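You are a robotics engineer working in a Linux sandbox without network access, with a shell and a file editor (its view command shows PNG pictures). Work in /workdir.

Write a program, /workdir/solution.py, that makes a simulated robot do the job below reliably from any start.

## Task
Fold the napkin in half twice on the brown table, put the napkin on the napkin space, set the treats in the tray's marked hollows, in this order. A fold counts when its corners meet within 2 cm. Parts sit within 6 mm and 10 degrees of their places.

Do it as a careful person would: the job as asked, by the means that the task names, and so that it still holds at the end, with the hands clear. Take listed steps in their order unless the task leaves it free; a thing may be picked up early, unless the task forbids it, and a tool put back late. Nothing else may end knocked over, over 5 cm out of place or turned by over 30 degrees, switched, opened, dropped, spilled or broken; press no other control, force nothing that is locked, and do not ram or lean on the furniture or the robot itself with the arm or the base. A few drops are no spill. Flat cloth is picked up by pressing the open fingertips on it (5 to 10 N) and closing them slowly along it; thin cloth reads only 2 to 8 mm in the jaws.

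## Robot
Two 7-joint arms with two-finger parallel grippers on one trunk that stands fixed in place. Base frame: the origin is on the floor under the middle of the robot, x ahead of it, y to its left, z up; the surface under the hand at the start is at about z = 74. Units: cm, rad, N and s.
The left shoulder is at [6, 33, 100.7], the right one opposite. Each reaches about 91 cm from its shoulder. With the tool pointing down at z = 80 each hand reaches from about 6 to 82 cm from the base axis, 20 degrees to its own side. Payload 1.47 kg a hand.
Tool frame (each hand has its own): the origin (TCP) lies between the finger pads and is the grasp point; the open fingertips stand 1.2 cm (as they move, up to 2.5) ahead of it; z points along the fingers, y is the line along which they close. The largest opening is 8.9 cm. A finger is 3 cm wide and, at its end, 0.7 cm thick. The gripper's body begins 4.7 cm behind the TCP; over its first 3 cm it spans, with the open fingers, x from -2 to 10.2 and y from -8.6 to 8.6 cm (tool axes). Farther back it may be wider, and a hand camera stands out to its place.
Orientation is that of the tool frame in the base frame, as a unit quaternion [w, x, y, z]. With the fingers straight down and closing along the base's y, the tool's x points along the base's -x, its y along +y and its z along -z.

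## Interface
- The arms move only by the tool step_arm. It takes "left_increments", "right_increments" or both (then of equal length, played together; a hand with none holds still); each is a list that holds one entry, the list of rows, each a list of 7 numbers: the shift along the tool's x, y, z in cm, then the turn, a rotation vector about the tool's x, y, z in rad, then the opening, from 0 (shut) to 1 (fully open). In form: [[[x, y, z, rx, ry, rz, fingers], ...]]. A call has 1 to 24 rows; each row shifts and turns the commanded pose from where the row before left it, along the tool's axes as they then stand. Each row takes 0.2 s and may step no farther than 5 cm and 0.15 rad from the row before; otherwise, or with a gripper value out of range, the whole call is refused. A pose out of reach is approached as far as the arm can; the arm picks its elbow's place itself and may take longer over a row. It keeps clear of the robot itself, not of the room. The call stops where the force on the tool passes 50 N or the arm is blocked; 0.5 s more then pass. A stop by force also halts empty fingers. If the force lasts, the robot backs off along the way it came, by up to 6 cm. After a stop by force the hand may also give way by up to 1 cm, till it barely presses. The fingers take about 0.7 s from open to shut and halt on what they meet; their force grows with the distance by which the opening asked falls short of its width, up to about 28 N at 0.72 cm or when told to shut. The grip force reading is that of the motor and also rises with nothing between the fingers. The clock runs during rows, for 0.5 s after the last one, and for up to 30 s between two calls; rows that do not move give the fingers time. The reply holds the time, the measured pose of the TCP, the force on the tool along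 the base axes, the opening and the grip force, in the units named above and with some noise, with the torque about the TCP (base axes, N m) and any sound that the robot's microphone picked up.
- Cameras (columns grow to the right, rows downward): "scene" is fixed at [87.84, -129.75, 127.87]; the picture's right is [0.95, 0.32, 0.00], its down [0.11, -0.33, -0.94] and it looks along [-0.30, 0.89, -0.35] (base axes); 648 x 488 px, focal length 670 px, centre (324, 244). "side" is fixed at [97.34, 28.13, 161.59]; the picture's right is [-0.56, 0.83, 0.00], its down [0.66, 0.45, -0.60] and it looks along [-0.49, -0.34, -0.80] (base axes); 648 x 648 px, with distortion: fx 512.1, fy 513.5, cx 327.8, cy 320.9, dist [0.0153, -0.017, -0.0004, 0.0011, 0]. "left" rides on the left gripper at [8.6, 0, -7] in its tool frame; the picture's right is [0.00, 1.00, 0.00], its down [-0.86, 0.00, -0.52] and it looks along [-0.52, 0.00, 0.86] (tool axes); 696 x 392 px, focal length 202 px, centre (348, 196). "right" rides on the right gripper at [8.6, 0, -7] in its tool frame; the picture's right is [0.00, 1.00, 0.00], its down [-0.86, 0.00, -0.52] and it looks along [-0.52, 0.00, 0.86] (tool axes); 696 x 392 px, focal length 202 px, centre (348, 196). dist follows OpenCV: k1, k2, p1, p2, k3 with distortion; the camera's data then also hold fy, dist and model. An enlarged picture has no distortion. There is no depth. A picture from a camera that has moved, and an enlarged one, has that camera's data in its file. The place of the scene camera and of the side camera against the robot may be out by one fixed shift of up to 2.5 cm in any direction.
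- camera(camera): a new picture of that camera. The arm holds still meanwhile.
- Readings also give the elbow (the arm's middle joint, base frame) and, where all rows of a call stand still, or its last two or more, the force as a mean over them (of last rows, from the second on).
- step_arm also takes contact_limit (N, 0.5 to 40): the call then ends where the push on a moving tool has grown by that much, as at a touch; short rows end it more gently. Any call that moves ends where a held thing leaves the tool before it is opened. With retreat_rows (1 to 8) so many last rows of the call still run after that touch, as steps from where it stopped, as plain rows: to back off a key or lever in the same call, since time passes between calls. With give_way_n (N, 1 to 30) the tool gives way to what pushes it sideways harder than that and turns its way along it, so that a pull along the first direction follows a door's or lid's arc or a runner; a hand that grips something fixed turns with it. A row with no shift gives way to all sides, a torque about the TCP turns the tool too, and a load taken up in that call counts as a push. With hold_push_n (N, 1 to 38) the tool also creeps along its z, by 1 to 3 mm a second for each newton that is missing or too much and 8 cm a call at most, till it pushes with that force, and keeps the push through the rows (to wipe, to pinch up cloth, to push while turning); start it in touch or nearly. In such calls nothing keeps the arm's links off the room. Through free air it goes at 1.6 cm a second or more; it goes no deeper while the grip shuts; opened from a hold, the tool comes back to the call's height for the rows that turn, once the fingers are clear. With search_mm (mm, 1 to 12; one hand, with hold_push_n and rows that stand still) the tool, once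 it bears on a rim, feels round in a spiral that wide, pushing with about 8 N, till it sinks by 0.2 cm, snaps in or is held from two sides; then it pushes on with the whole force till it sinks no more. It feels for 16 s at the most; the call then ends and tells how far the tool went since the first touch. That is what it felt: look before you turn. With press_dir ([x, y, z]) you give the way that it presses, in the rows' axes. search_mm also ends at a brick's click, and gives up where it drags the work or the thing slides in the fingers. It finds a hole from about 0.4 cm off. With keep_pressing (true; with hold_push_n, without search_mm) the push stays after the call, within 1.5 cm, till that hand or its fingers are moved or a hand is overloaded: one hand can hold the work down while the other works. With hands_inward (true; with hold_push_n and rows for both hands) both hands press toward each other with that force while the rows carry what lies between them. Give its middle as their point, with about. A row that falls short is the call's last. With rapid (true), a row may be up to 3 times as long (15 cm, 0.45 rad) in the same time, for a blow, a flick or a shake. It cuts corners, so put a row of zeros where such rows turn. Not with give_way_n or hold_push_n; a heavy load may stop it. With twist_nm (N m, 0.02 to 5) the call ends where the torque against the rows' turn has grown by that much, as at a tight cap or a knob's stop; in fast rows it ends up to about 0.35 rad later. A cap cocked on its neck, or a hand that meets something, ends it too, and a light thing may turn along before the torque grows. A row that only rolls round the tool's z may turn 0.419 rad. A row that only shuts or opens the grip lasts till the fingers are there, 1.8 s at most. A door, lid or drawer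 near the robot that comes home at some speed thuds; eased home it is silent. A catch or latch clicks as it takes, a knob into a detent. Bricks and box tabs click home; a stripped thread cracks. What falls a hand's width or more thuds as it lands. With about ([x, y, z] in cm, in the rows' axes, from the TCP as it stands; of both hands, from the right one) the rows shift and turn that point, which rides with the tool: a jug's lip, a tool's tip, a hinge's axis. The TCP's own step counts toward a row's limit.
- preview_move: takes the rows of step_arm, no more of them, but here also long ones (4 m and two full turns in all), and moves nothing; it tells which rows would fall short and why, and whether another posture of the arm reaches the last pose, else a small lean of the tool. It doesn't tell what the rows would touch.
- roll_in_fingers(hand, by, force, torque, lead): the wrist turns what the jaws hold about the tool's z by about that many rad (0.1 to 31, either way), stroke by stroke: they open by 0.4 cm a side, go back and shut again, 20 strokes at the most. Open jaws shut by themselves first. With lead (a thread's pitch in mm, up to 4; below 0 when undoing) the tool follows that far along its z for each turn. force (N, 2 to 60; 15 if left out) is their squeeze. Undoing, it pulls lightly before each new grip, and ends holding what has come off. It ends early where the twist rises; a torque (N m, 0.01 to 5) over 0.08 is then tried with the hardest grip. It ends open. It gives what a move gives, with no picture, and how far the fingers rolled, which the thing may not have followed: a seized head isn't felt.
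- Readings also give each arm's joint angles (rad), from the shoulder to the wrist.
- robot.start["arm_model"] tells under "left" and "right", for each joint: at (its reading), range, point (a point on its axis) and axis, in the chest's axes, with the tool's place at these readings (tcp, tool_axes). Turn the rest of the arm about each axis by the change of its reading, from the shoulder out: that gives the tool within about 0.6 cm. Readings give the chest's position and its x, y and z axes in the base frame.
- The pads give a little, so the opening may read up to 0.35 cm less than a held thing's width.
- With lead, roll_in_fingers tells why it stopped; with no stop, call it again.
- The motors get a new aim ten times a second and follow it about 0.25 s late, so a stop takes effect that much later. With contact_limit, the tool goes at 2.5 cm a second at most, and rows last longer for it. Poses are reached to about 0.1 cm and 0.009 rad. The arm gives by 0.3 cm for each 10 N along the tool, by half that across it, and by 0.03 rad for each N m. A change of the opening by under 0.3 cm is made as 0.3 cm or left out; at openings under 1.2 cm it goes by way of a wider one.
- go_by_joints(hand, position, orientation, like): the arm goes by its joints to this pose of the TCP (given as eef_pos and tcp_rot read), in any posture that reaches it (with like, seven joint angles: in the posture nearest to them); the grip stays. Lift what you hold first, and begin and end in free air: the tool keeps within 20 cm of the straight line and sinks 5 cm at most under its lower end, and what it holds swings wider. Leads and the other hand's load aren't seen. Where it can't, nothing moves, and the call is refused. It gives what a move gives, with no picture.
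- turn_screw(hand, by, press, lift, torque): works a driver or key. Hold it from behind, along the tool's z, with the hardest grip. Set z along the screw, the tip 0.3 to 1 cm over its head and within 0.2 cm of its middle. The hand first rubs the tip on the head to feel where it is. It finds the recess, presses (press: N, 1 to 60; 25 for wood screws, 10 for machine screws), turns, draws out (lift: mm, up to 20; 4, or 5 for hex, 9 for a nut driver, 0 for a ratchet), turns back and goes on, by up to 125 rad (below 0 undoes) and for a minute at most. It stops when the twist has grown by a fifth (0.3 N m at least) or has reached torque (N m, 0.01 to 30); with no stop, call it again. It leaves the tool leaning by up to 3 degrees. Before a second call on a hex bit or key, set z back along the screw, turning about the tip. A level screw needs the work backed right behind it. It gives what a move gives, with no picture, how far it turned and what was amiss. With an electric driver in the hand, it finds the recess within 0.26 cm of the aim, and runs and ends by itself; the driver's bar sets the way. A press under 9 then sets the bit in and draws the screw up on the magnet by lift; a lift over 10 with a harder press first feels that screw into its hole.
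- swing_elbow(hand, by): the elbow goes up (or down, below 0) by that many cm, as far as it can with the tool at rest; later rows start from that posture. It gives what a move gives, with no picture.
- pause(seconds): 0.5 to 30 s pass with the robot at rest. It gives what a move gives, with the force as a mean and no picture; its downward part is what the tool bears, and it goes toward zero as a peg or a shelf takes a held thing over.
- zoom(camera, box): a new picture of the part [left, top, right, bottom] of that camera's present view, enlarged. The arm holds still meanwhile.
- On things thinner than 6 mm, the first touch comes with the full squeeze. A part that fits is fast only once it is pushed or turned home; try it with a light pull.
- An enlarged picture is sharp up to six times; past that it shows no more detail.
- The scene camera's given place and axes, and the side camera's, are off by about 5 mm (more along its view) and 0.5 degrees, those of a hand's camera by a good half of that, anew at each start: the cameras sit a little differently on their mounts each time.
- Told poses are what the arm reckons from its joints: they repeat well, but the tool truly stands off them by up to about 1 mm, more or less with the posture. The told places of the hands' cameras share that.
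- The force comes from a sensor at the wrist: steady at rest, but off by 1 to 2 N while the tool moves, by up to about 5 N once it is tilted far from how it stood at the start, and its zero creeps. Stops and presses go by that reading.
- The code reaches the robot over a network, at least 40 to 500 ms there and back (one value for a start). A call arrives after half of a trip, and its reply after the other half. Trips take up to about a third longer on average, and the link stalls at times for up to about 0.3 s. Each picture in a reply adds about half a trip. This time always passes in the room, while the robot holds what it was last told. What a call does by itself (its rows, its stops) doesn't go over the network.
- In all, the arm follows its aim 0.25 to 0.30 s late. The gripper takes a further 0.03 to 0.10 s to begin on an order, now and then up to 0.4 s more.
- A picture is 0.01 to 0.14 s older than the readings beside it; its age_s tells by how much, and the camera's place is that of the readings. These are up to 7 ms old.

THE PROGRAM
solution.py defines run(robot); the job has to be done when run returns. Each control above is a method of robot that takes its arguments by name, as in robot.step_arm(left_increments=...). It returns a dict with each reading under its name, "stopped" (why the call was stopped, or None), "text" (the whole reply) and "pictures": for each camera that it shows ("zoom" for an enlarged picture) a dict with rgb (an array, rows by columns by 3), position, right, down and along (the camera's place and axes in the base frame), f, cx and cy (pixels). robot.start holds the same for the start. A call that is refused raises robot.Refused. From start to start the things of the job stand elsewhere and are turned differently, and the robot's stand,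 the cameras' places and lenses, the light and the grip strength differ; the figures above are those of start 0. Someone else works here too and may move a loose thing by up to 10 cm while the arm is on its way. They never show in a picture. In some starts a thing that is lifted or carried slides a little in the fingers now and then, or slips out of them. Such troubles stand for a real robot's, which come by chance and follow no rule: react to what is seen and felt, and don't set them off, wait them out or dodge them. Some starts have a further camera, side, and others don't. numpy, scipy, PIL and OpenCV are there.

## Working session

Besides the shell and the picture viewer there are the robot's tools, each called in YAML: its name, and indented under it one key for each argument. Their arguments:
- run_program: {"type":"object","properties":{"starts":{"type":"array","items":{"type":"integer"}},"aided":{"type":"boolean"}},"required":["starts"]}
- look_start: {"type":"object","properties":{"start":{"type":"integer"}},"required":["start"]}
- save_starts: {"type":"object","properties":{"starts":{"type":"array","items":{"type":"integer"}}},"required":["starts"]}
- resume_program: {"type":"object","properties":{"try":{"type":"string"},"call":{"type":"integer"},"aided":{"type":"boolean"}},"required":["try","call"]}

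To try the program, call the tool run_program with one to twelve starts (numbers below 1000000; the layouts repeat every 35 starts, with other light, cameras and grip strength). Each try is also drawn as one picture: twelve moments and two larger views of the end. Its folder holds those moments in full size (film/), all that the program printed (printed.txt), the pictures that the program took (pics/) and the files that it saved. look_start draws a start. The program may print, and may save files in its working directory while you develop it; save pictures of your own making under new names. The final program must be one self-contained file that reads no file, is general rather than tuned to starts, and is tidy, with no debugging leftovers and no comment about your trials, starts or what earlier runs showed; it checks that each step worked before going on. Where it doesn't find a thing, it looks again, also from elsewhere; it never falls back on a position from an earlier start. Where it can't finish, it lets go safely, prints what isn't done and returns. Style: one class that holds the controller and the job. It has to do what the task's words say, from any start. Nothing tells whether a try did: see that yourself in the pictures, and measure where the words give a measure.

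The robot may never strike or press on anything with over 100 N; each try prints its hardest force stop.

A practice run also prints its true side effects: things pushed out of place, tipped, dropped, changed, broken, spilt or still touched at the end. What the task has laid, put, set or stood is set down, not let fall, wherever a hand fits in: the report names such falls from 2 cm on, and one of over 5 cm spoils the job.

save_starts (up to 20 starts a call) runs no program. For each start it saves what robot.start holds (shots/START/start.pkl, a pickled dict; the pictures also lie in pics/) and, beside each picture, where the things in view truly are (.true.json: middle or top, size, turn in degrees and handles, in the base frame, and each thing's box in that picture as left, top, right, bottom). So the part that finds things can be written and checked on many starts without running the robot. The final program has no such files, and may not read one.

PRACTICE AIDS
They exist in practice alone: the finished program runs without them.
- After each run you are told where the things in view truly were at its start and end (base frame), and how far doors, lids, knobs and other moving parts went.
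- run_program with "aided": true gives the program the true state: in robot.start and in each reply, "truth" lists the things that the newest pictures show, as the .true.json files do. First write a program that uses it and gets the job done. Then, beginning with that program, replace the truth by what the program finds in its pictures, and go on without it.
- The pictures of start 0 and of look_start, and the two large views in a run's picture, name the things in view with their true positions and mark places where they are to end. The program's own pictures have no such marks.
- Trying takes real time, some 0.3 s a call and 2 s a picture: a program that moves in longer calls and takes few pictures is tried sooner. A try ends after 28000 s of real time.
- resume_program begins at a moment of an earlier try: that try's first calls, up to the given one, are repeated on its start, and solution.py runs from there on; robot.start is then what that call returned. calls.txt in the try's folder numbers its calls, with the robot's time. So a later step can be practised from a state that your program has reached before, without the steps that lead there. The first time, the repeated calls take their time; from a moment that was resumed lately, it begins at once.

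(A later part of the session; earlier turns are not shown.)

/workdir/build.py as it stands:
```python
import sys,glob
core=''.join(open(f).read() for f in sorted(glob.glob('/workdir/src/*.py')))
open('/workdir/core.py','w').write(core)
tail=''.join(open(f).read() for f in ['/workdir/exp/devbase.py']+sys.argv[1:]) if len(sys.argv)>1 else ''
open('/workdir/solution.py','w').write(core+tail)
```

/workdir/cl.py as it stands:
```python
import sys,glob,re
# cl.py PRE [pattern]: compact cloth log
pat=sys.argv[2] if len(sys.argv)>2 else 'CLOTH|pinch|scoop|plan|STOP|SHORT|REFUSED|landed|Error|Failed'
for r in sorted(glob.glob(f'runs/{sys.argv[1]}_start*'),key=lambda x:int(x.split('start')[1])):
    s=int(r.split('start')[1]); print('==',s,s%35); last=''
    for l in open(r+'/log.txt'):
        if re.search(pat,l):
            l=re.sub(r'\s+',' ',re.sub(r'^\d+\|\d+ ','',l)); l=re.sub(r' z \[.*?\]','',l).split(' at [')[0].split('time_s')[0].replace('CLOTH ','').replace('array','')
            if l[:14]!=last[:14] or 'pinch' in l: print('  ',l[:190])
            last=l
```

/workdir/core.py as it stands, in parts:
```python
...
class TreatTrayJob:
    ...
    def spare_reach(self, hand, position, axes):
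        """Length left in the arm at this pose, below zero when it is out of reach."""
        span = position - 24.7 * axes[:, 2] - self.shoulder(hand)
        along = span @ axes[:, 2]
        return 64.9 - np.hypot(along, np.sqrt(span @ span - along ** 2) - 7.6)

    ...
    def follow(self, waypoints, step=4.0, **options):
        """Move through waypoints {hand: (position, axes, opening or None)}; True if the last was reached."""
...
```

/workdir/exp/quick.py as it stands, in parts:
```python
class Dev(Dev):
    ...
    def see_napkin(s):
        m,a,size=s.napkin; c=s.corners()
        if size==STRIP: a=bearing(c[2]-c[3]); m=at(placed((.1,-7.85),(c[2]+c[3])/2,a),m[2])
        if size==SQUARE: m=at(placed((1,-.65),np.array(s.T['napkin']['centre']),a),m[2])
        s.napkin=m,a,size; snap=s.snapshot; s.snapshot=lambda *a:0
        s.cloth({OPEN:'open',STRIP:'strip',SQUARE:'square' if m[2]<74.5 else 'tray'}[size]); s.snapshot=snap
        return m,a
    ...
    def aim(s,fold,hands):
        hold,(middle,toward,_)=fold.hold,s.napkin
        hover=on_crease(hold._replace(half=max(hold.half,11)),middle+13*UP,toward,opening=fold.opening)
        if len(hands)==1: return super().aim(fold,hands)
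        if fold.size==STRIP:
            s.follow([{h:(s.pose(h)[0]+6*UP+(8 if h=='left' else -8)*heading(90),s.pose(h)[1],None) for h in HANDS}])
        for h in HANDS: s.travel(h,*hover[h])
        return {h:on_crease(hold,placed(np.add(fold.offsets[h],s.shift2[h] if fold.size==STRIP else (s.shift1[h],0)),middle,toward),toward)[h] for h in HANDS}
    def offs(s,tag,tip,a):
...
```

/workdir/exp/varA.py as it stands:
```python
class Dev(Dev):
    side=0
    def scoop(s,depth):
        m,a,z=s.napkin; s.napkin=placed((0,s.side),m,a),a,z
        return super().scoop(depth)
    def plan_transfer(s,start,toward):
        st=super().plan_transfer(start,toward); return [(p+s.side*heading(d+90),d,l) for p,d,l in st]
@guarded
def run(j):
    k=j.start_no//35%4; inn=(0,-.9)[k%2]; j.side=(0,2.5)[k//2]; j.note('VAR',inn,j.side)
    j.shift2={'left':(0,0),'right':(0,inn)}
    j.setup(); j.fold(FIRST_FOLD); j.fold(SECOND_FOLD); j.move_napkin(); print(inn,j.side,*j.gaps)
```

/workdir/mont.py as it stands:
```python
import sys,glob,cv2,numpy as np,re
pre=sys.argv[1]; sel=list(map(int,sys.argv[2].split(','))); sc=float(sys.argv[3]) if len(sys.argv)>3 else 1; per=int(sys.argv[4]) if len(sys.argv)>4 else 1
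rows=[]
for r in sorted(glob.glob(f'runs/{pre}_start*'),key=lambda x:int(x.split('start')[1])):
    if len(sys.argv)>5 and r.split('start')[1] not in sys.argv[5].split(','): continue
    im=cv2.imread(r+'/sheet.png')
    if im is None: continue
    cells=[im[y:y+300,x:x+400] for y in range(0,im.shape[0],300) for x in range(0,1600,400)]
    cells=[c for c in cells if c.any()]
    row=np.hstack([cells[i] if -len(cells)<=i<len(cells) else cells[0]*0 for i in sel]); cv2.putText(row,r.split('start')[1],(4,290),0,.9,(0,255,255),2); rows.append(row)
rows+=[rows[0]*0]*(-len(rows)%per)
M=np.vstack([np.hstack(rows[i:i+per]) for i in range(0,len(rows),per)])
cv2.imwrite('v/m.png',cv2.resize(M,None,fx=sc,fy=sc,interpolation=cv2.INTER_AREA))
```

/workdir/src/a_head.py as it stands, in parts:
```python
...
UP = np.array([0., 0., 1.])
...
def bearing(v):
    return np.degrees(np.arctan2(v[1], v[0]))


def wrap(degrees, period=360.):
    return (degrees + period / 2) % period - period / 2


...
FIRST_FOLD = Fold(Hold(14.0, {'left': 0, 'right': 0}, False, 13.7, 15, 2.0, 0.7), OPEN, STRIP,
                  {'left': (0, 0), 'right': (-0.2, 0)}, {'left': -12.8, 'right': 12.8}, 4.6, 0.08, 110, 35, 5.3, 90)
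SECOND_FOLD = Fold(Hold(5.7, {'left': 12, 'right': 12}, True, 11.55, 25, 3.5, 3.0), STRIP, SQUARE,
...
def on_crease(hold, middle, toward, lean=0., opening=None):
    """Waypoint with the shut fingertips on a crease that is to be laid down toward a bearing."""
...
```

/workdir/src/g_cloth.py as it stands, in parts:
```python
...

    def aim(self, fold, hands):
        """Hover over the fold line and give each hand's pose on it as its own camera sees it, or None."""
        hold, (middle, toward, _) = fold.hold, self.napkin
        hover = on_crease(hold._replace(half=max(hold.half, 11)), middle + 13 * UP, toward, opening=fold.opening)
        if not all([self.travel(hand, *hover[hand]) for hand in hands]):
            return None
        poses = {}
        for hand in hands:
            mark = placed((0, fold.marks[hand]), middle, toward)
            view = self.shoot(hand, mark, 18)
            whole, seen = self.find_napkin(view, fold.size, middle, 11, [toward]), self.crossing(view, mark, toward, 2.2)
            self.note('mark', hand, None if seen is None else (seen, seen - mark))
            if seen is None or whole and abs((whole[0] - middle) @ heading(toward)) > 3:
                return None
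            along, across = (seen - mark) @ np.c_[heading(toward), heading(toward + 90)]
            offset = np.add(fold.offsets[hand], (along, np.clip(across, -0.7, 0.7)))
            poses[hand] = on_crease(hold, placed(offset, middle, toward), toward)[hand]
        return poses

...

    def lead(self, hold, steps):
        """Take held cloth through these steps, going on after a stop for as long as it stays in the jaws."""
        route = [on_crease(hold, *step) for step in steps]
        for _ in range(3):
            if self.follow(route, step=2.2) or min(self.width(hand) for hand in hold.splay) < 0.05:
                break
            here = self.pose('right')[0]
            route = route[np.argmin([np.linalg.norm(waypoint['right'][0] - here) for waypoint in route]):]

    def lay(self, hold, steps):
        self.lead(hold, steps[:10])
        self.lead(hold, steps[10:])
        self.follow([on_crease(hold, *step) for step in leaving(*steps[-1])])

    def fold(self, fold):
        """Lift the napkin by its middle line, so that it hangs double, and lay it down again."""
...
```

run_program:
  starts: [140,176,213,249,145,181,218,254,152,188,224,263]
  aided: true

```text
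start 140: the program ran to its end; ended at 116 s after 44 calls; force stops 0; side effects: none; picture: runs/033_start140/film.png
truly, at the start (base frame, cm): napkin middle [50.6, 17.4, 74.2], its own corners [[34.8, 33.2, 74.0], [34.2, 2.1, 74.0], [66.2, 1.1, 74.1], [66.8, 33.1, 74.0]], 100% lying open; brown table top [66.0, -5.0, 74.0], turned -90.0 degrees; napkin space top [47.1, -22.0, 74.8], turned -94.0 degrees; wooden treat tray middle [46.5, -31.1, 74.9], turned -94.0 degrees; small milk bottle middle [65.7, -58.3, 79.2], turned 145.0 degrees; mince pie middle [78.3, -30.0, 75.4], turned -69.0 degrees; small orange middle [68.8, -30.3, 76.2], turned 134.0 degrees; small apple middle [78.0, -13.7, 76.4], turned -91.0 degrees; carrot middle [64.8, -11.9, 75.1], turned 25.0 degrees
truly, at the end (base frame, cm): napkin middle [47.3, -22.3, 75.5], its own corners [[39.1, -29.0, 74.8], [40.9, -29.4, 75.0], [41.5, -30.2, 74.8], [41.8, -28.6, 75.1]], 19% lying open; brown table top [66.0, -5.0, 74.0], turned -90.0 degrees; napkin space top [47.1, -22.0, 74.8], turned -94.0 degrees; wooden treat tray middle [46.5, -31.1, 74.9], turned -94.0 degrees; small milk bottle middle [65.7, -58.3, 79.2], turned 145.0 degrees; mince pie middle [78.3, -30.0, 75.4], turned -69.0 degrees; small orange middle [68.8, -30.3, 76.2], turned 134.0 degrees; small apple middle [78.0, -13.7, 76.4], turned -91.0 degrees; carrot middle [64.8, -11.9, 75.1], turned 25.0 degrees
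0 0 strip 0.7 square 1.8 square 1.9 tray 2.7

start 176: the program ran to its end; ended at 113 s after 43 calls; force stops 0; side effects: none; picture: runs/033_start176/film.png
truly, at the start (base frame, cm): napkin middle [60.2, 21.5, 74.2], its own corners [[44.2, 37.1, 74.0], [44.1, 6.0, 74.0], [76.0, 5.5, 74.1], [76.1, 37.4, 74.0]], 100% lying open; brown table top [66.0, 0.0, 74.0], turned -90.0 degrees; napkin space top [48.7, -19.2, 74.8], turned -96.0 degrees; wooden treat tray middle [47.8, -28.3, 74.9], turned -96.0 degrees; small milk bottle middle [67.2, -16.0, 79.2], turned 75.0 degrees; mince pie middle [55.4, 0.3, 75.4], turned 78.0 degrees; small orange middle [66.8, -49.7, 76.2], turned 23.0 degrees; small apple middle [85.2, -27.5, 76.4], turned -6.0 degrees; carrot middle [74.0, -5.0, 75.1], turned 7.0 degrees
truly, at the end (base frame, cm): napkin middle [48.8, -19.4, 75.2], its own corners [[41.0, -26.8, 74.8], [41.2, -25.6, 74.9], [41.2, -25.9, 74.8], [41.3, -25.3, 75.2]], 22% lying open; brown table top [66.0, 0.0, 74.0], turned -90.0 degrees; napkin space top [48.7, -19.2, 74.8], turned -96.0 degrees; wooden treat tray middle [47.8, -28.3, 74.9], turned -96.0 degrees; small milk bottle middle [67.2, -16.0, 79.2], turned 75.0 degrees; mince pie middle [55.4, 0.3, 75.4], turned 78.0 degrees; small orange middle [66.8, -49.7, 76.2], turned 23.0 degrees; small apple middle [85.2, -27.5, 76.4], turned -6.0 degrees; carrot middle [74.0, -5.0, 75.1], turned 7.0 degrees
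-0.9 0 strip 0.6 square 1.0 square 1.0 tray 1.6

start 213: the program ran to its end; ended at 117 s after 43 calls; force stops 0; side effects: none; picture: runs/033_start213/film.png
truly, at the start (base frame, cm): napkin middle [44.7, 30.1, 74.2], its own corners [[27.3, 44.2, 74.0], [30.0, 13.2, 74.0], [61.9, 15.6, 74.1], [59.2, 47.4, 74.0]], 100% lying open; brown table top [61.0, 5.0, 74.0], turned -90.0 degrees; napkin space top [42.1, -15.2, 74.8], turned -92.0 degrees; wooden treat tray middle [41.8, -24.3, 74.9], turned -92.0 degrees; small milk bottle middle [68.8, -18.4, 79.2], turned 52.0 degrees; mince pie middle [59.8, -11.5, 75.4], turned -129.0 degrees; small orange middle [69.5, -33.1, 76.2], turned 64.0 degrees; small apple middle [73.4, 6.1, 76.4], turned -31.0 degrees; carrot middle [64.9, 1.6, 75.1], turned 8.0 degrees; blue greeting card middle [87.0, 17.0, 79.3], turned -81.0 degrees; green greeting card middle [87.0, 33.0, 79.3], turned -96.0 degrees
truly, at the end (base frame, cm): napkin middle [41.4, -15.2, 75.7], its own corners [[32.3, -21.0, 74.9], [34.4, -21.4, 75.1], [35.1, -21.8, 75.2], [34.1, -20.8, 75.2]], 19% lying open; brown table top [61.0, 5.0, 74.0], turned -90.0 degrees; napkin space top [42.1, -15.2, 74.8], turned -92.0 degrees; wooden treat tray middle [41.8, -24.3, 74.9], turned -92.0 degrees; small milk bottle middle [68.8, -18.4, 79.2], turned 52.0 degrees; mince pie middle [59.8, -11.5, 75.4], turned -129.0 degrees; small orange middle [69.5, -33.1, 76.2], turned 64.0 degrees; small apple middle [73.4, 6.1, 76.4], turned -31.0 degrees; carrot middle [64.9, 1.6, 75.1], turned 8.0 degrees
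0 2.5 strip 0.6 square 2.8 square 2.8 tray 2.9

start 249: the program ran to its end; ended at 144 s after 60 calls; force stops 0; side effects: none; picture: runs/033_start249/film.png
truly, at the start (base frame, cm): napkin middle [47.6, 19.6, 74.2], its own corners [[37.4, 39.5, 74.0], [27.4, 10.0, 74.0], [57.5, -0.6, 74.1], [67.8, 29.7, 74.0]], 100% lying open; brown table top [61.0, -5.0, 74.0], turned -90.0 degrees; napkin space top [41.6, -18.1, 74.8], turned -90.0 degrees; wooden treat tray middle [41.6, -27.2, 74.9], turned -90.0 degrees; small milk bottle middle [67.2, -25.6, 79.2], turned 177.0 degrees; mince pie middle [73.5, -44.6, 75.4], turned 123.0 degrees; small orange middle [60.3, -48.5, 76.2], turned 57.0 degrees; small apple middle [58.7, -37.7, 76.4], turned -168.0 degrees; carrot middle [69.2, -11.1, 75.1], turned 17.0 degrees
truly, at the end (base frame, cm): napkin middle [42.7, 2.8, 74.8], its own corners [[51.5, -3.1, 75.2], [50.7, -2.4, 75.0], [50.3, -3.8, 74.3], [50.0, -2.5, 75.3]], 21% lying open; brown table top [61.0, -5.0, 74.0], turned -90.0 degrees; napkin space top [41.6, -18.1, 74.8], turned -90.0 degrees; wooden treat tray middle [41.6, -27.2, 74.9], turned -90.0 degrees; small milk bottle middle [67.2, -25.6, 79.2], turned 177.0 degrees; mince pie middle [73.5, -44.6, 75.4], turned 123.0 degrees; small orange middle [60.3, -48.5, 76.2], turned 57.0 degrees; small apple middle [58.7, -37.7, 76.4], turned -168.0 degrees; carrot middle [69.2, -11.1, 75.1], turned 17.0 degrees
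EXC Failed('I cannot get hold of the folded napkin')

start 145: the program ran to its end; ended at 115 s after 43 calls; force stops 0; side effects: none; picture: runs/033_start145/film.png
truly, at the start (base frame, cm): napkin middle [58.3, 21.1, 74.2], its own corners [[47.5, 40.7, 74.0], [38.4, 11.0, 74.0], [68.8, 1.2, 74.1], [78.2, 31.7, 74.0]], 100% lying open; brown table top [71.0, -5.0, 74.0], turned -90.0 degrees; napkin space top [52.2, -12.9, 74.8], turned -90.0 degrees; wooden treat tray middle [52.3, -22.0, 74.9], turned -90.0 degrees; small milk bottle middle [65.3, -48.9, 79.2], turned -101.0 degrees; mince pie middle [85.8, -33.3, 75.4], turned -131.0 degrees; small orange middle [77.8, -24.0, 76.2], turned -39.0 degrees; small apple middle [67.6, -60.7, 76.4], turned 44.0 degrees; carrot middle [68.9, -15.4, 75.1], turned -10.0 degrees
truly, at the end (base frame, cm): napkin middle [52.3, -13.2, 75.3], its own corners [[45.5, -21.1, 75.4], [45.5, -20.5, 75.3], [46.0, -21.1, 74.8], [45.2, -19.8, 75.3]], 22% lying open; brown table top [71.0, -5.0, 74.0], turned -90.0 degrees; napkin space top [52.2, -12.9, 74.8], turned -90.0 degrees; wooden treat tray middle [52.3, -22.0, 74.9], turned -90.0 degrees; small milk bottle middle [65.3, -48.9, 79.2], turned -101.0 degrees; mince pie middle [85.8, -33.3, 75.4], turned -131.0 degrees; small orange middle [77.8, -24.0, 76.2], turned -39.0 degrees; small apple middle [67.6, -60.7, 76.4], turned 44.0 degrees; carrot middle [68.9, -15.4, 75.1], turned -10.0 degrees
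0 0 strip 0.5 square 0.9 square 0.9 tray 1.6

start 181: the program ran to its end; ended at 129 s after 43 calls; force stops 0; side effects: none; picture: runs/033_start181/film.png
truly, at the start (base frame, cm): napkin middle [46.8, 30.6, 74.2], its own corners [[32.1, 47.5, 74.0], [29.4, 16.5, 74.0], [61.3, 13.3, 74.1], [64.0, 45.1, 74.0]], 100% lying open; brown table top [61.0, 5.0, 74.0], turned -90.0 degrees; napkin space top [43.3, -34.4, 74.8], turned 94.0 degrees; wooden treat tray middle [42.7, -25.3, 74.9], turned 94.0 degrees; small milk bottle middle [65.0, -17.1, 79.2], turned -48.0 degrees; mince pie middle [49.6, 4.1, 75.4], turned 103.0 degrees; small orange middle [67.1, -28.0, 76.2], turned 45.0 degrees; small apple middle [72.4, -2.2, 76.4], turned 96.0 degrees; carrot middle [65.1, 0.5, 75.1], turned -9.0 degrees
truly, at the end (base frame, cm): napkin middle [43.5, -34.4, 75.3], its own corners [[37.4, -42.5, 74.9], [37.9, -42.8, 74.9], [37.9, -42.9, 74.8], [36.6, -40.8, 75.2]], 21% lying open; brown table top [61.0, 5.0, 74.0], turned -90.0 degrees; napkin space top [43.3, -34.4, 74.8], turned 94.0 degrees; wooden treat tray middle [42.7, -25.3, 74.9], turned 94.0 degrees; small milk bottle middle [65.0, -17.1, 79.2], turned -48.0 degrees; mince pie middle [49.6, 4.1, 75.4], turned 103.0 degrees; small orange middle [67.1, -28.0, 76.2], turned 45.0 degrees; small apple middle [72.4, -2.2, 76.4], turned 96.0 degrees; carrot middle [65.1, 0.5, 75.1], turned -9.0 degrees
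-0.9 0 strip 0.4 square 1.7 square 1.7 tray 2.5

start 218: the program ran to its end; ended at 106 s after 42 calls; force stops 0; side effects: none; picture: runs/033_start218/film.png
truly, at the start (base frame, cm): napkin middle [52.6, 33.0, 74.2], its own corners [[36.1, 48.1, 74.0], [37.0, 17.0, 74.0], [68.9, 17.5, 74.1], [68.0, 49.4, 74.0]], 100% lying open; brown table top [61.0, 10.0, 74.0], turned -90.0 degrees; napkin space top [41.5, -7.9, 74.8], turned -89.0 degrees; wooden treat tray middle [41.7, -17.0, 74.9], turned -89.0 degrees; small milk bottle middle [73.7, -14.9, 79.2], turned -47.0 degrees; mince pie middle [62.7, -14.3, 75.4], turned -149.0 degrees; small orange middle [74.8, -29.2, 76.2], turned 154.0 degrees; small apple middle [75.5, 5.7, 76.4], turned 9.0 degrees; carrot middle [65.5, -0.8, 75.1], turned 36.0 degrees; blue greeting card middle [87.0, 22.0, 79.3], turned -81.0 degrees; green greeting card middle [87.0, 38.0, 79.3], turned -96.0 degrees
truly, at the end (base frame, cm): napkin middle [40.5, -7.9, 75.6], its own corners [[32.5, -13.9, 76.5], [34.2, -14.3, 76.2], [33.8, -14.4, 74.8], [33.8, -13.6, 76.0]], 19% lying open; brown table top [61.0, 10.0, 74.0], turned -90.0 degrees; napkin space top [41.5, -7.9, 74.8], turned -89.0 degrees; wooden treat tray middle [41.7, -17.0, 74.9], turned -89.0 degrees; small milk bottle middle [73.7, -14.9, 79.2], turned -47.0 degrees; mince pie middle [62.7, -14.3, 75.4], turned -149.0 degrees; small orange middle [74.8, -29.2, 76.2], turned 154.0 degrees; small apple middle [75.5, 5.7, 76.4], turned 9.0 degrees; carrot middle [65.5, -0.8, 75.1], turned 36.0 degrees
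0 2.5 strip 0.3 square 2.2 square 2.2 tray 2.2

start 254: the program ran to its end; ended at 131 s after 60 calls; force stops 0; side effects: none; picture: runs/033_start254/film.png
truly, at the start (base frame, cm): napkin middle [44.9, 19.4, 74.2], its own corners [[28.7, 34.8, 74.0], [29.0, 3.7, 74.0], [60.9, 3.6, 74.1], [60.6, 35.5, 74.0]], 100% lying open; brown table top [61.0, -5.0, 74.0], turned -90.0 degrees; napkin space top [40.6, -24.9, 74.8], turned -90.0 degrees; wooden treat tray middle [40.6, -34.0, 74.9], turned -90.0 degrees; small milk bottle middle [58.3, -16.3, 79.2], turned -78.0 degrees; mince pie middle [67.8, -21.0, 75.4], turned -178.0 degrees; small orange middle [61.1, -39.9, 76.2], turned 114.0 degrees; small apple middle [58.9, -31.1, 76.4], turned -89.0 degrees; carrot middle [68.6, -6.7, 75.1], turned 22.0 degrees
truly, at the end (base frame, cm): napkin middle [46.5, 10.3, 74.9], its own corners [[54.6, 5.2, 76.3], [54.3, 5.1, 75.9], [55.2, 5.0, 74.0], [52.5, 3.9, 75.8]], 20% lying open; brown table top [61.0, -5.0, 74.0], turned -90.0 degrees; napkin space top [40.6, -24.9, 74.8], turned -90.0 degrees; wooden treat tray middle [40.6, -34.0, 74.9], turned -90.0 degrees; small milk bottle middle [58.3, -16.3, 79.2], turned -78.0 degrees; mince pie middle [67.8, -21.0, 75.4], turned -178.0 degrees; small orange middle [61.1, -39.9, 76.2], turned 114.0 degrees; small apple middle [58.9, -31.1, 76.4], turned -89.0 degrees; carrot middle [68.6, -6.7, 75.1], turned 22.0 degrees
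EXC Failed('I cannot get hold of the folded napkin')

start 152: the program ran to its end; ended at 117 s after 45 calls; force stops 0; side effects: none; picture: runs/033_start152/film.png
truly, at the start (base frame, cm): napkin middle [48.8, 35.9, 74.2], its own corners [[31.1, 49.6, 74.0], [34.5, 18.6, 74.0], [66.4, 21.8, 74.1], [62.8, 53.5, 74.0]], 100% lying open; brown table top [66.0, 10.0, 74.0], turned -90.0 degrees; napkin space top [44.3, 1.4, 74.8], turned -89.0 degrees; wooden treat tray middle [44.5, -7.8, 74.9], turned -89.0 degrees; small milk bottle middle [81.0, -2.7, 79.2], turned -122.0 degrees; mince pie middle [78.7, -17.0, 75.4], turned -76.0 degrees; small orange middle [61.8, -37.7, 76.2], turned 35.0 degrees; small apple middle [66.8, -17.0, 76.4], turned 43.0 degrees; carrot middle [67.4, -1.9, 75.1], turned 27.0 degrees
truly, at the end (base frame, cm): napkin middle [44.6, 1.0, 75.4], its own corners [[40.9, -7.0, 74.8], [40.4, -6.3, 74.9], [38.4, -6.8, 74.8], [37.6, -5.7, 74.8]], 21% lying open; brown table top [66.0, 10.0, 74.0], turned -90.0 degrees; napkin space top [44.3, 1.4, 74.8], turned -89.0 degrees; wooden treat tray middle [44.5, -7.8, 74.9], turned -89.0 degrees; small milk bottle middle [81.0, -2.7, 79.2], turned -122.0 degrees; mince pie middle [78.7, -17.0, 75.4], turned -76.0 degrees; small orange middle [61.8, -37.7, 76.2], turned 35.0 degrees; small apple middle [66.8, -17.0, 76.4], turned 43.0 degrees; carrot middle [67.4, -1.9, 75.1], turned 27.0 degrees
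0 0 strip 1.6 square 3.6 square 3.6 tray 3.5

start 188: the program ran to its end; ended at 162 s after 60 calls; force stops 0; side effects: none; picture: runs/033_start188/film.png
truly, at the start (base frame, cm): napkin middle [45.9, 22.8, 74.2], its own corners [[30.1, 38.6, 74.0], [29.5, 7.5, 74.0], [61.5, 6.5, 74.1], [62.1, 38.5, 74.0]], 100% lying open; brown table top [61.0, 0.0, 74.0], turned -90.0 degrees; napkin space top [40.8, -21.6, 74.8], turned -90.0 degrees; wooden treat tray middle [40.9, -30.7, 74.9], turned -90.0 degrees; small milk bottle middle [57.3, -31.9, 79.2], turned -167.0 degrees; mince pie middle [74.8, -19.9, 75.4], turned 97.0 degrees; small orange middle [61.0, -40.3, 76.2], turned 40.0 degrees; small apple middle [59.8, -19.2, 76.4], turned -102.0 degrees; carrot middle [59.8, -5.9, 75.1], turned -30.0 degrees
truly, at the end (base frame, cm): napkin middle [47.3, 7.7, 74.8], its own corners [[55.4, 2.3, 74.5], [56.7, 3.4, 74.8], [56.8, 2.8, 74.1], [54.4, 2.4, 74.4]], 21% lying open; brown table top [61.0, 0.0, 74.0], turned -90.0 degrees; napkin space top [40.8, -21.6, 74.8], turned -90.0 degrees; wooden treat tray middle [40.9, -30.7, 74.9], turned -90.0 degrees; small milk bottle middle [57.3, -31.9, 79.2], turned -167.0 degrees; mince pie middle [74.8, -19.9, 75.4], turned 97.0 degrees; small orange middle [61.0, -40.3, 76.2], turned 40.0 degrees; small apple middle [59.8, -19.2, 76.4], turned -102.0 degrees; carrot middle [59.8, -5.9, 75.1], turned -30.0 degrees
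EXC Failed('I cannot get hold of the folded napkin')

start 224: the program ran to its end; ended at 137 s after 60 calls; force stops 0; side effects: none; picture: runs/033_start224/film.png
truly, at the start (base frame, cm): napkin middle [47.5, 26.0, 74.2], its own corners [[34.6, 44.2, 74.0], [28.8, 13.7, 74.0], [60.2, 7.4, 74.1], [66.1, 38.8, 74.0]], 100% lying open; brown table top [61.0, 0.0, 74.0], turned -90.0 degrees; napkin space top [43.9, -17.7, 74.8], turned -93.0 degrees; wooden treat tray middle [43.4, -26.9, 74.9], turned -93.0 degrees; small milk bottle middle [63.8, -13.6, 79.2], turned -92.0 degrees; mince pie middle [62.2, -44.2, 75.4], turned -171.0 degrees; small orange middle [53.1, -54.2, 76.2], turned -42.0 degrees; small apple middle [70.8, -23.1, 76.4], turned -31.0 degrees; carrot middle [66.3, -2.9, 75.1], turned 2.0 degrees
truly, at the end (base frame, cm): napkin middle [46.2, 6.3, 74.9], its own corners [[54.4, 1.8, 74.3], [54.7, 2.4, 74.3], [55.4, 2.2, 74.0], [52.9, 0.9, 74.6]], 18% lying open; brown table top [61.0, 0.0, 74.0], turned -90.0 degrees; napkin space top [43.9, -17.7, 74.8], turned -93.0 degrees; wooden treat tray middle [43.4, -26.9, 74.9], turned -93.0 degrees; small milk bottle middle [63.8, -13.6, 79.2], turned -92.0 degrees; mince pie middle [62.2, -44.2, 75.4], turned -171.0 degrees; small orange middle [53.1, -54.2, 76.2], turned -42.0 degrees; small apple middle [70.8, -23.1, 76.4], turned -31.0 degrees; carrot middle [66.3, -2.9, 75.1], turned 2.0 degrees
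EXC Failed('I cannot get hold of the folded napkin')

start 263: the program ran to its end; ended at 112 s after 42 calls; force stops 0; side effects: none; picture: runs/033_start263/film.png
truly, at the start (base frame, cm): napkin middle [42.7, 30.2, 74.2], its own corners [[23.0, 40.9, 74.0], [31.4, 10.9, 74.0], [62.3, 19.1, 74.1], [53.7, 49.9, 74.0]], 100% lying open; brown table top [56.0, 5.0, 74.0], turned -90.0 degrees; napkin space top [37.4, -9.1, 74.8], turned -85.0 degrees; wooden treat tray middle [38.1, -18.2, 74.9], turned -85.0 degrees; small milk bottle middle [69.4, -10.7, 79.2], turned -25.0 degrees; mince pie middle [66.5, -23.6, 75.4], turned 91.0 degrees; small orange middle [62.7, -36.8, 76.2], turned -39.0 degrees; small apple middle [59.6, -9.9, 76.4], turned 60.0 degrees; carrot middle [57.7, 1.5, 75.1], turned -1.0 degrees; white greeting card middle [82.0, -41.0, 79.3], turned -106.0 degrees
truly, at the end (base frame, cm): napkin middle [36.6, -8.9, 75.6], its own corners [[30.1, -16.5, 75.3], [30.1, -16.0, 75.1], [29.5, -16.6, 74.8], [30.5, -15.3, 75.3]], 20% lying open; brown table top [56.0, 5.0, 74.0], turned -90.0 degrees; napkin space top [37.4, -9.1, 74.8], turned -85.0 degrees; wooden treat tray middle [38.1, -18.2, 74.9], turned -85.0 degrees; small milk bottle middle [69.4, -10.7, 79.2], turned -25.0 degrees; mince pie middle [66.5, -23.6, 75.4], turned 91.0 degrees; small orange middle [62.7, -36.8, 76.2], turned -39.0 degrees; small apple middle [59.6, -9.9, 76.4], turned 60.0 degrees; carrot middle [57.7, 1.4, 75.1], turned -1.0 degrees
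-0.9 2.5 strip 0.8 square 1.5 square 1.5 tray 1.7
```

```bash
cd /workdir && python cl.py 033 'CLOTH|pinch|SHORT|STOP|REFU|scoop' | cut -c1-150 | sed 's/ open .*//' ; python mont.py 033 1,2,-1 0.8 2
```

```text
== 140 0
   pinch ((left 0.15) (right 0.15)) 
   strip gap 0.71 along [-16.5 15.2 15.8 -16. ] across [7.5 8.1 7.8 7.8] top 75.80
   STOPPED step_arm stopped in row 8 (left hand): the held thing left the tool; the commanded pose is now the measured one 
   pinch ((left 0.24) (right 0.24)) 
   SHORT {'left': ([-12.2, 3.9, 0.1]), 'right': ([-0.8, 14.6, -0.3])} 
   square gap 1.84 along [-8.1 -7.8 -8.7 -7.5] across [8.5 7.1 6.7 7. ] top 78.30
   scoop 0.21 
   tray gap 2.75 along [-8.3 -8.5 -9.3 -7.7] across [8.4 6.5 5.9 5.7] top 79.90
== 145 5
   pinch ((left 0.16) (right 0.16)) 
   strip gap 0.51 along [-16.5 15.4 15.9 -16.1] across [7.8 8. 7.9 7.8] top 75.50
   pinch ((left 0.24) (right 0.20)) 
   SHORT {'left': ([-8.3, 1.3, 0.1]), 'right': ([-5.5, 3.7, -0.5])} 
   square gap 0.94 along [-8.7 -8. -8.3 -7.9] across [8. 8.1 7.8 7.7] top 75.90
   scoop 0.20 
   tray gap 1.61 along [-8.9 -8.3 -8.9 -7.6] across [7.4 7.4 6.9 7.7] top 76.90
== 152 12
   REFUSED go_by_joints it found no way there; nothing moved 
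   SHORT {'right': ([-0.6, -0.2, -0.4])} 
   pinch ((left 0.16) (right 0.16)) 
   SHORT {'left': ([-14.6, 26.8, -1.2]), 'right': ([10.3, 7.8, -2.5])} 
   strip gap 1.57 along [-16.4 14.5 15.7 -15.9] across [6.5 7.4 7.8 7.8] top 75.80
   pinch ((left 0.23) (right 0.23)) 
   SHORT {'left': ([-12.3, 5.5, 0.1]), 'right': ([-6.2, 7.1, -0.7])} 
   square gap 3.65 along [-8.8 -8. -8. -7.5] across [4.6 6.2 7.9 8. ] top 75.80
   square gap 3.55 along [-8.9 -8.1 -8.1 -7.6] across [4.6 6.2 7.9 7.9] top 75.80
   scoop 0.20 
   tray gap 3.55 along [-8.9 -8.2 -8.7 -7.6] across [4.5 5. 7. 7.8] top 77.10
== 176 1
   pinch ((left 0.15) (right 0.15)) 
   strip gap 0.59 along [-16.6 15.3 15.8 -16. ] across [7.7 7.9 7.8 7.8] top 75.30
   pinch ((left 0.25) (right 0.19)) 
   SHORT {'left': ([-3.6, 7.4, 0.2]), 'right': ([-3.7, 7.7, -0.6])} 
   square gap 1.04 along [-8.9 -8.1 -8.1 -7.9] across [7.7 7.8 8.3 7.3] top 76.40
   scoop 0.19 
   tray gap 1.58 along [-9.2 -8. -8.3 -7.7] across [7.6 7.6 7.5 7.5] top 77.50
== 181 6
   pinch ((left 0.16) (right 0.16)) 
   strip gap 0.37 along [-16.3 15.5 15.8 -16. ] across [7.8 7.9 7.8 7.9] top 75.40
   pinch ((left 0.23) (right 0.23)) 
   SHORT {'left': ([-7.6, -1.8, 0.1]), 'right': ([-2.8, 3.3, -0.6])} 
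   square gap 1.66 along [-8.5 -8.7 -8.6 -7.1] across [7.5 7.6 7.8 7.7] top 77.50
   scoop 0.20 
   tray gap 2.50 along [-8.7 -9. -9.1 -6.9] across [7.3 6.8 6.8 8. ] top 77.80
== 188 13
   pinch ((left 0.21) (right 0.21)) 
   SHORT {'left': ([ 0. , -0. , -0.6]), 'right': ([-0.1, -0.1, -0.4])} 
   strip gap 0.52 along [-16.5 15.4 15.8 -16. ] across [7.7 8.1 7.8 7.8] top 75.20
   pinch ((left 0.21) (right 0.21)) 
   SHORT {'left': ([-6.8, -4.2, -0.1]), 'right': ([-1.2, 8.2, -0.4])} 
   square gap 1.84 along [-6. -7.3 -7.3 -5.5] across [9.3 8.5 8.9 8.7] top 78.60
   scoop 0.00 
   square gap 2.12 along [-6.1 -7.6 -7.6 -5.5] across [9.2 8.5 9. 8.5] top 78.20
   scoop 0.00 
   square gap 2.20 along [-6.2 -7.7 -7.6 -5.5] across [9.1 8.5 9. 8.5] top 78.00
   scoop 0.08 
   square gap 2.35 along [-6.3 -7.7 -7.6 -5.4] across [9. 8.5 9.1 8.4] top 77.60
   scoop 0.16 
== 213 3
   pinch ((left 0.16) (right 0.16)) 
   strip gap 0.65 along [-16.6 15.4 15.9 -16.1] across [7.5 8. 7.8 7.8] top 75.60
   pinch ((left 0.23) (right 0.20)) 
   SHORT {'left': ([-8.8, 2.3, 0.2]), 'right': ([ 3. , 12.4, -0.4])} 
   square gap 2.84 along [-8.5 -8. -8.1 -8.1] across [8.7 7. 5.9 7.3] top 79.10
   scoop 0.20 
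   tray gap 2.92 along [-7.1 -7.4 -7.8 -6.8] across [9.5 7.4 6.7 7.7] top 80.60
== 218 8
   pinch ((left 0.16) (right 0.16)) 
   strip gap 0.33 along [-16.2 15.6 15.8 -16. ] across [8.1 7.7 7.8 7.8] top 75.70
   pinch ((left 0.23) (right 0.23)) 
   SHORT {'left': ([-13.1, 6.4, -0. ]), 'right': ([-4. , 11.9, -0.6])} 
   square gap 2.18 along [-8. -8.6 -8.5 -8. ] across [8.1 6.2 6.6 7.1] top 77.70
   scoop 0.21 
   tray gap 2.20 along [-6.9 -7.4 -7.4 -6.7] across [8.8 7.1 7.5 7.5] top 79.00
== 224 14
   pinch ((left 0.16) (right 0.16)) 
   strip gap 0.51 along [-16.3 15.4 15.9 -16.1] across [7.9 8. 7.8 7.8] top 76.20
   pinch ((left 0.29) (right 0.23)) 
   SHORT {'left': ([-8.9, -4.5, 0.1]), 'right': ([-1.2, 8.3, -0.4])} 
   square gap 1.93 along [-7.9 -8.3 -8.5 -6.6] across [7.3 7. 7.3 7.7] top 78.00
   scoop 0.00 
   square gap 1.95 along [-8. -8.5 -8.6 -6.8] across [7.1 6.7 7.2 7.6] top 77.60
   scoop 0.00 
   square gap 1.87 along [-8.2 -8.5 -8.7 -7. ] across [6.9 6.6 7. 7.6] top 77.10
   scoop 0.00 
   square gap 1.81 along [-8.3 -8.5 -8.6 -7. ] across [6.7 6.3 7. 7.4] top 77.00
   scoop 0.08 
== 249 4
   pinch ((left 0.16) (right 0.16)) 
   strip gap 0.76 along [-16.7 15.4 15.9 -16.1] across [7.8 8.4 7.8 7.8] top 75.50
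   pinch ((left 0.19) (right 0.19)) 
   SHORT {'left': ([-11.5, 1.3, -0. ]), 'right': ([-0.8, 13.6, -0.5])} 
   square gap 1.35 along [-9.1 -8.6 -8.4 -8.1] across [7.3 6.3 7.3 6.4] top 80.00
   scoop 0.11 
   square gap 2.07 along [-9.4 -8.7 -8.5 -8.3] across [7. 6.3 7.5 5.6] top 79.90
   scoop 0.00 
   square gap 2.10 along [-9.5 -8.7 -8.4 -8.4] across [6.8 6.2 7.5 5.6] top 79.70
   scoop 0.08 
   square gap 1.61 along [-9.5 -8.8 -8.6 -8.1] across [6.8 6. 7.3 6. ] top 79.60
   scoop 0.08 
== 254 9
   pinch ((left 0.17) (right 0.17)) 
   strip gap 0.67 along [-16.6 15.2 15.7 -15.9] across [7.8 8.1 7.9 7.9] top 75.70
   pinch ((left 0.20) (right 0.20)) 
   SHORT {'left': ([ -8.8, -10. , -0.1]), 'right': ([-2. , 4.1, -0.4])} 
   square gap 1.46 along [-7.1 -6.6 -6.9 -6.6] across [8.6 8.2 8.7 7.8] top 79.30
   scoop 0.00 
   square gap 3.02 along [-6. -6.3 -7.3 -4.6] across [8.8 8.5 8.6 8.7] top 78.60
   scoop 0.00 
   square gap 2.91 along [-6.2 -6.3 -7.3 -4.6] across [8.7 8.5 8.6 8.7] top 78.40
   scoop 0.00 
   square gap 3.66 along [-6.2 -6.2 -7.2 -4.1] across [8.6 8.5 8.6 9. ] top 77.90
   scoop 0.00 
== 263 18
   pinch ((left 0.17) (right 0.17)) 
   strip gap 0.81 along [-16.6 15.2 15.8 -16. ] across [7.5 8.2 7.9 7.8] top 75.50
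   pinch ((left 0.20) (right 0.20)) 
   SHORT {'left': ([-14.4, 8.1, -0.1]), 'right': ([-5.1, 13. , -0.5])} 
   square gap 1.48 along [-8.7 -7.7 -8.2 -7.8] across [7.5 8. 8.2 7.1] top 76.80
   scoop 0.20 
   tray gap 1.75 along [-8. -7.5 -8.1 -6.8] across [7.8 7.6 8.4 7.3] top 78.50
```

View /workdir/v/m.png

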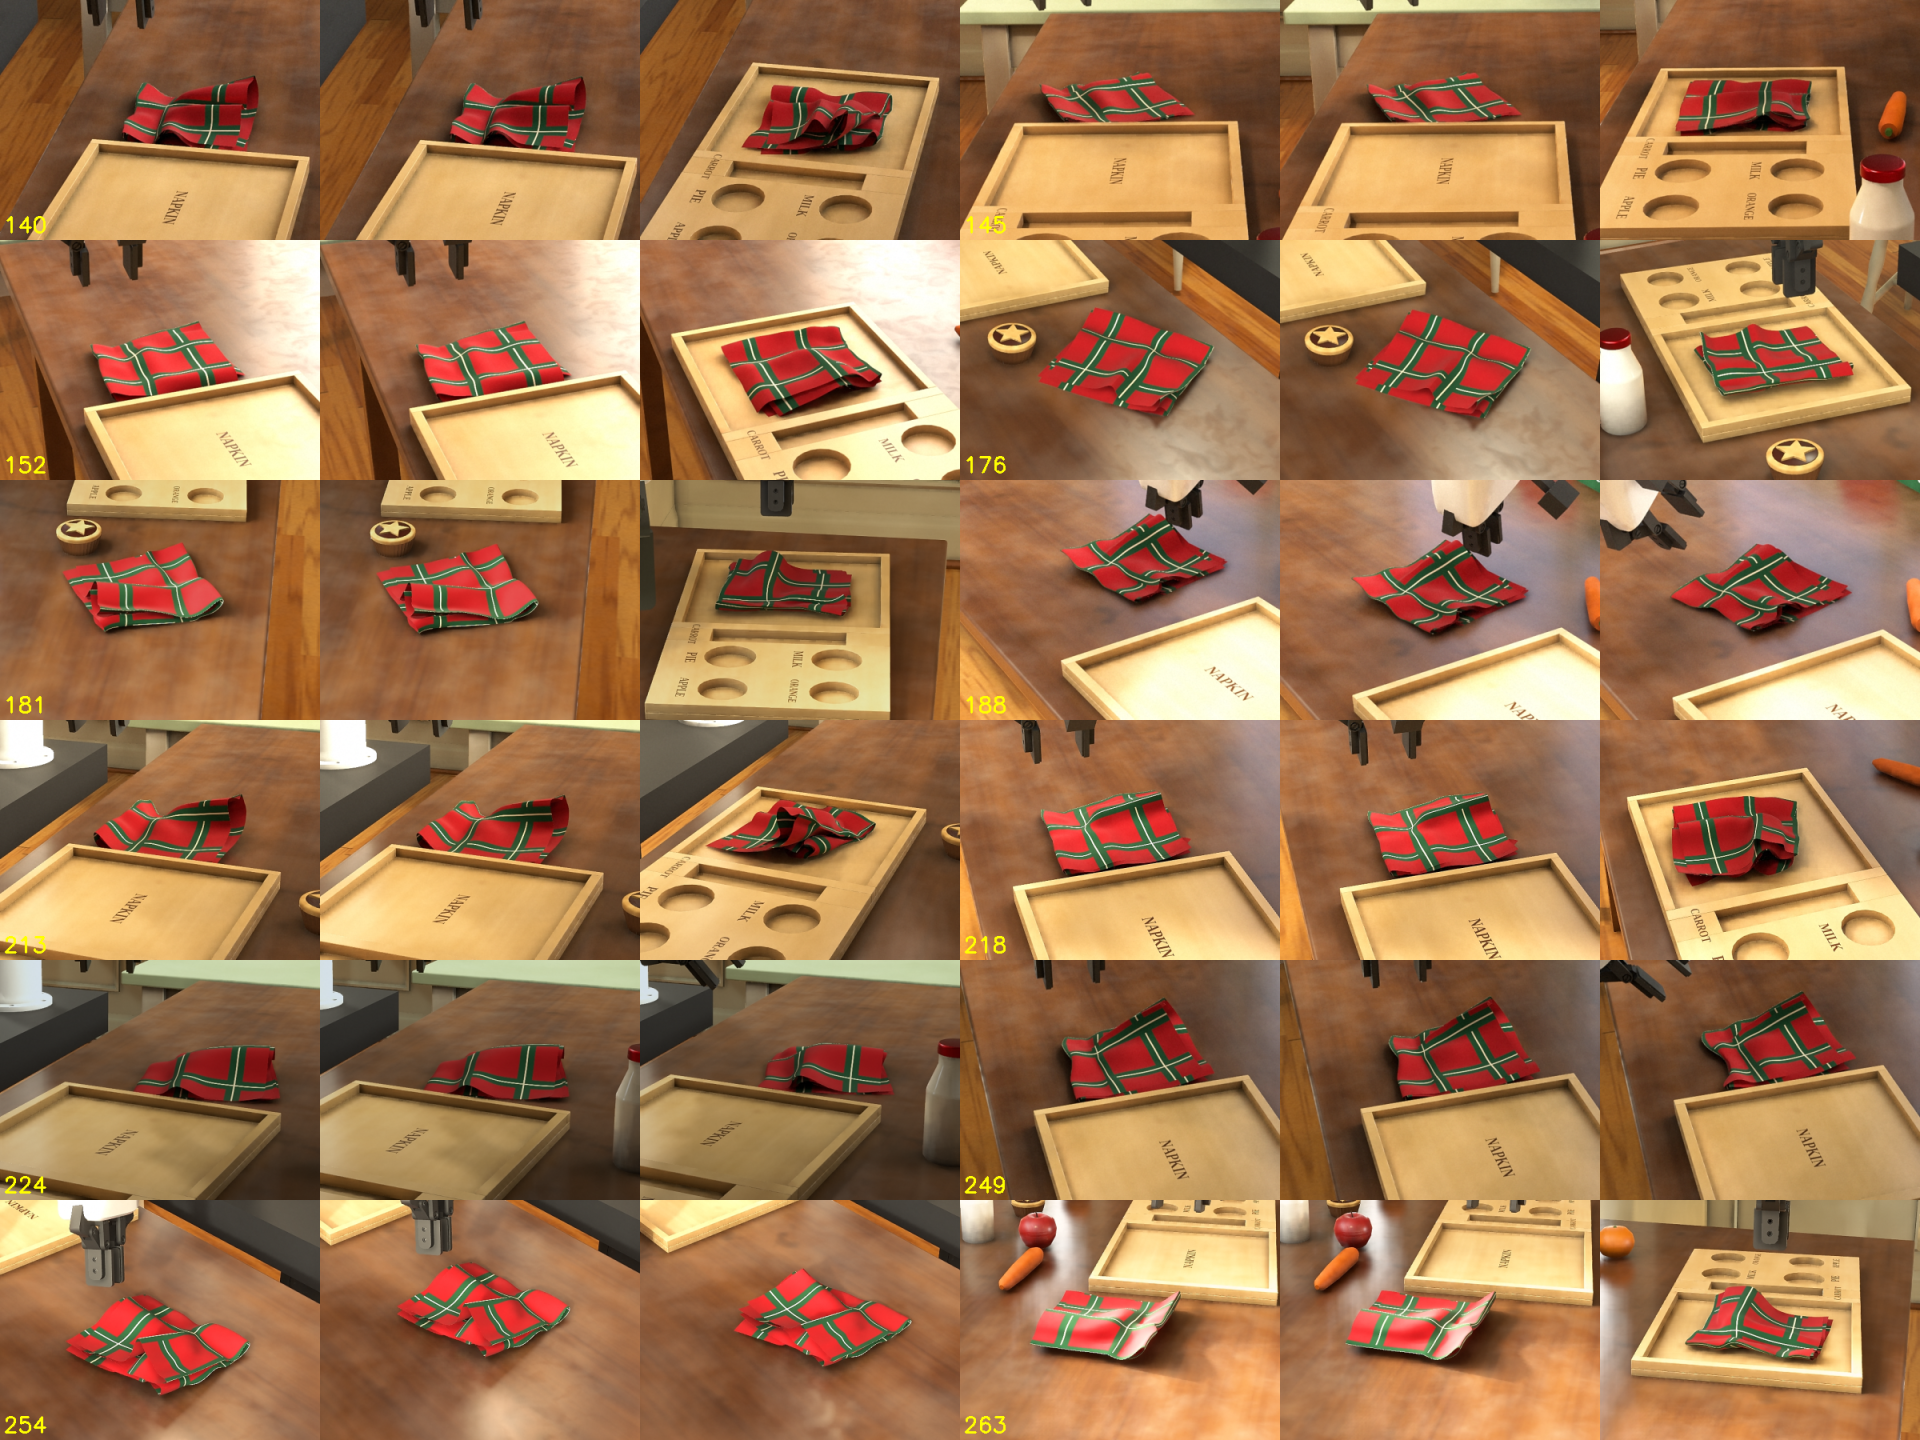

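```bash
cd /workdir
python - <<'E'
def sub(f,a,b):
    s=open(f).read(); assert s.count(a)==1,(f,a,s.count(a)); open(f,'w').write(s.replace(a,b))
f='src/g_cloth.py'
sub(f,"    def aim(",'''    def reaching(self, hold, *step):
        """Waypoint on a crease, with the right hand leant outward as far as its reach needs."""
        for more in range(0, 15, 2):
            waypoint = on_crease(hold._replace(splay=dict(hold.splay, right=hold.splay['right'] + more)), *step)
            if self.spare_reach('right', *waypoint['right'][:2]) > 0.9:
                break
        return waypoint

    def aim(''')
sub(f,"hover = on_crease(hold._replace(half=max(hold.half, 11)), middle + 13 * UP, toward, opening=fold.opening)","hover = self.reaching(hold._replace(half=max(hold.half, 11)), middle + 13 * UP, toward, 0, fold.opening)")
sub(f,"poses[hand] = on_crease(hold,","poses[hand] = self.reaching(hold,")
sub(f,"route = [on_crease(hold, *step) for step in steps]","route = [self.reaching(hold, *step) for step in steps]")
sub(f,"self.follow([on_crease(hold, *step) for step in leaving","self.follow([self.reaching(hold, *step) for step in leaving")
f='exp/quick.py'
sub(f,"a=bearing(c[2]-c[3]);","a+=wrap(bearing(c[2]-c[3])-a);")
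sub(f,"hover=on_crease(hold._replace(half=max(hold.half,11)),middle+13*UP,toward,opening=fold.opening)","hover=s.reaching(hold._replace(half=max(hold.half,11)),middle+13*UP,toward,0,fold.opening)")
sub(f,"return {h:on_crease(hold,","return {h:s.reaching(hold,")
s=open(f).read(); s=s[:s.index("    def lead(")]; open(f,'w').write(s)
sub('src/a_head.py',"{'left': (0, 0), 'right': (-0.2, 0)}","{'left': (-0.08, 0), 'right': (-0.17, 0)}")
E
python build.py exp/quick.py exp/varA.py && python -c "import solution"; grep -A3 'plan ' runs/032_start105/log.txt | cut -c1-150
```

```text
0|0 plan 0.33 [ 50.44  16.83 108.67  35.18] 109
6|25 pinch ((left 0.17) (right 0.17))
11|40 CLOTH strip gap 0.45 along [-16.2  15.5  15.8 -16. ] across [8.1 7.5 7.8 7.8] z [74.  74.  74.  74.1] top 75.20 open 0.50 ctr [-0.3  0.5  0.2] a
11|40 plan 15.40 [ 42.31  -0.03 176.02 -19.02] 135
18|62 pinch ((left 0.24) (right 0.19))
21|69 SHORT {'left': array([-13. ,   4. ,   0.2]), 'right': array([-0.9, 15.4, -0.4])} time_s: 69.3 | left_eef_pos: [48.16, 8.71, 90.24] | left_tcp_ro
25|84 OFF slow gap 1.44 along [-10.5 -10.5 -10.  -10. ] across [7.8 6.4 7.7 7.4] z [0.2 0.3 0.2 0.6]
```

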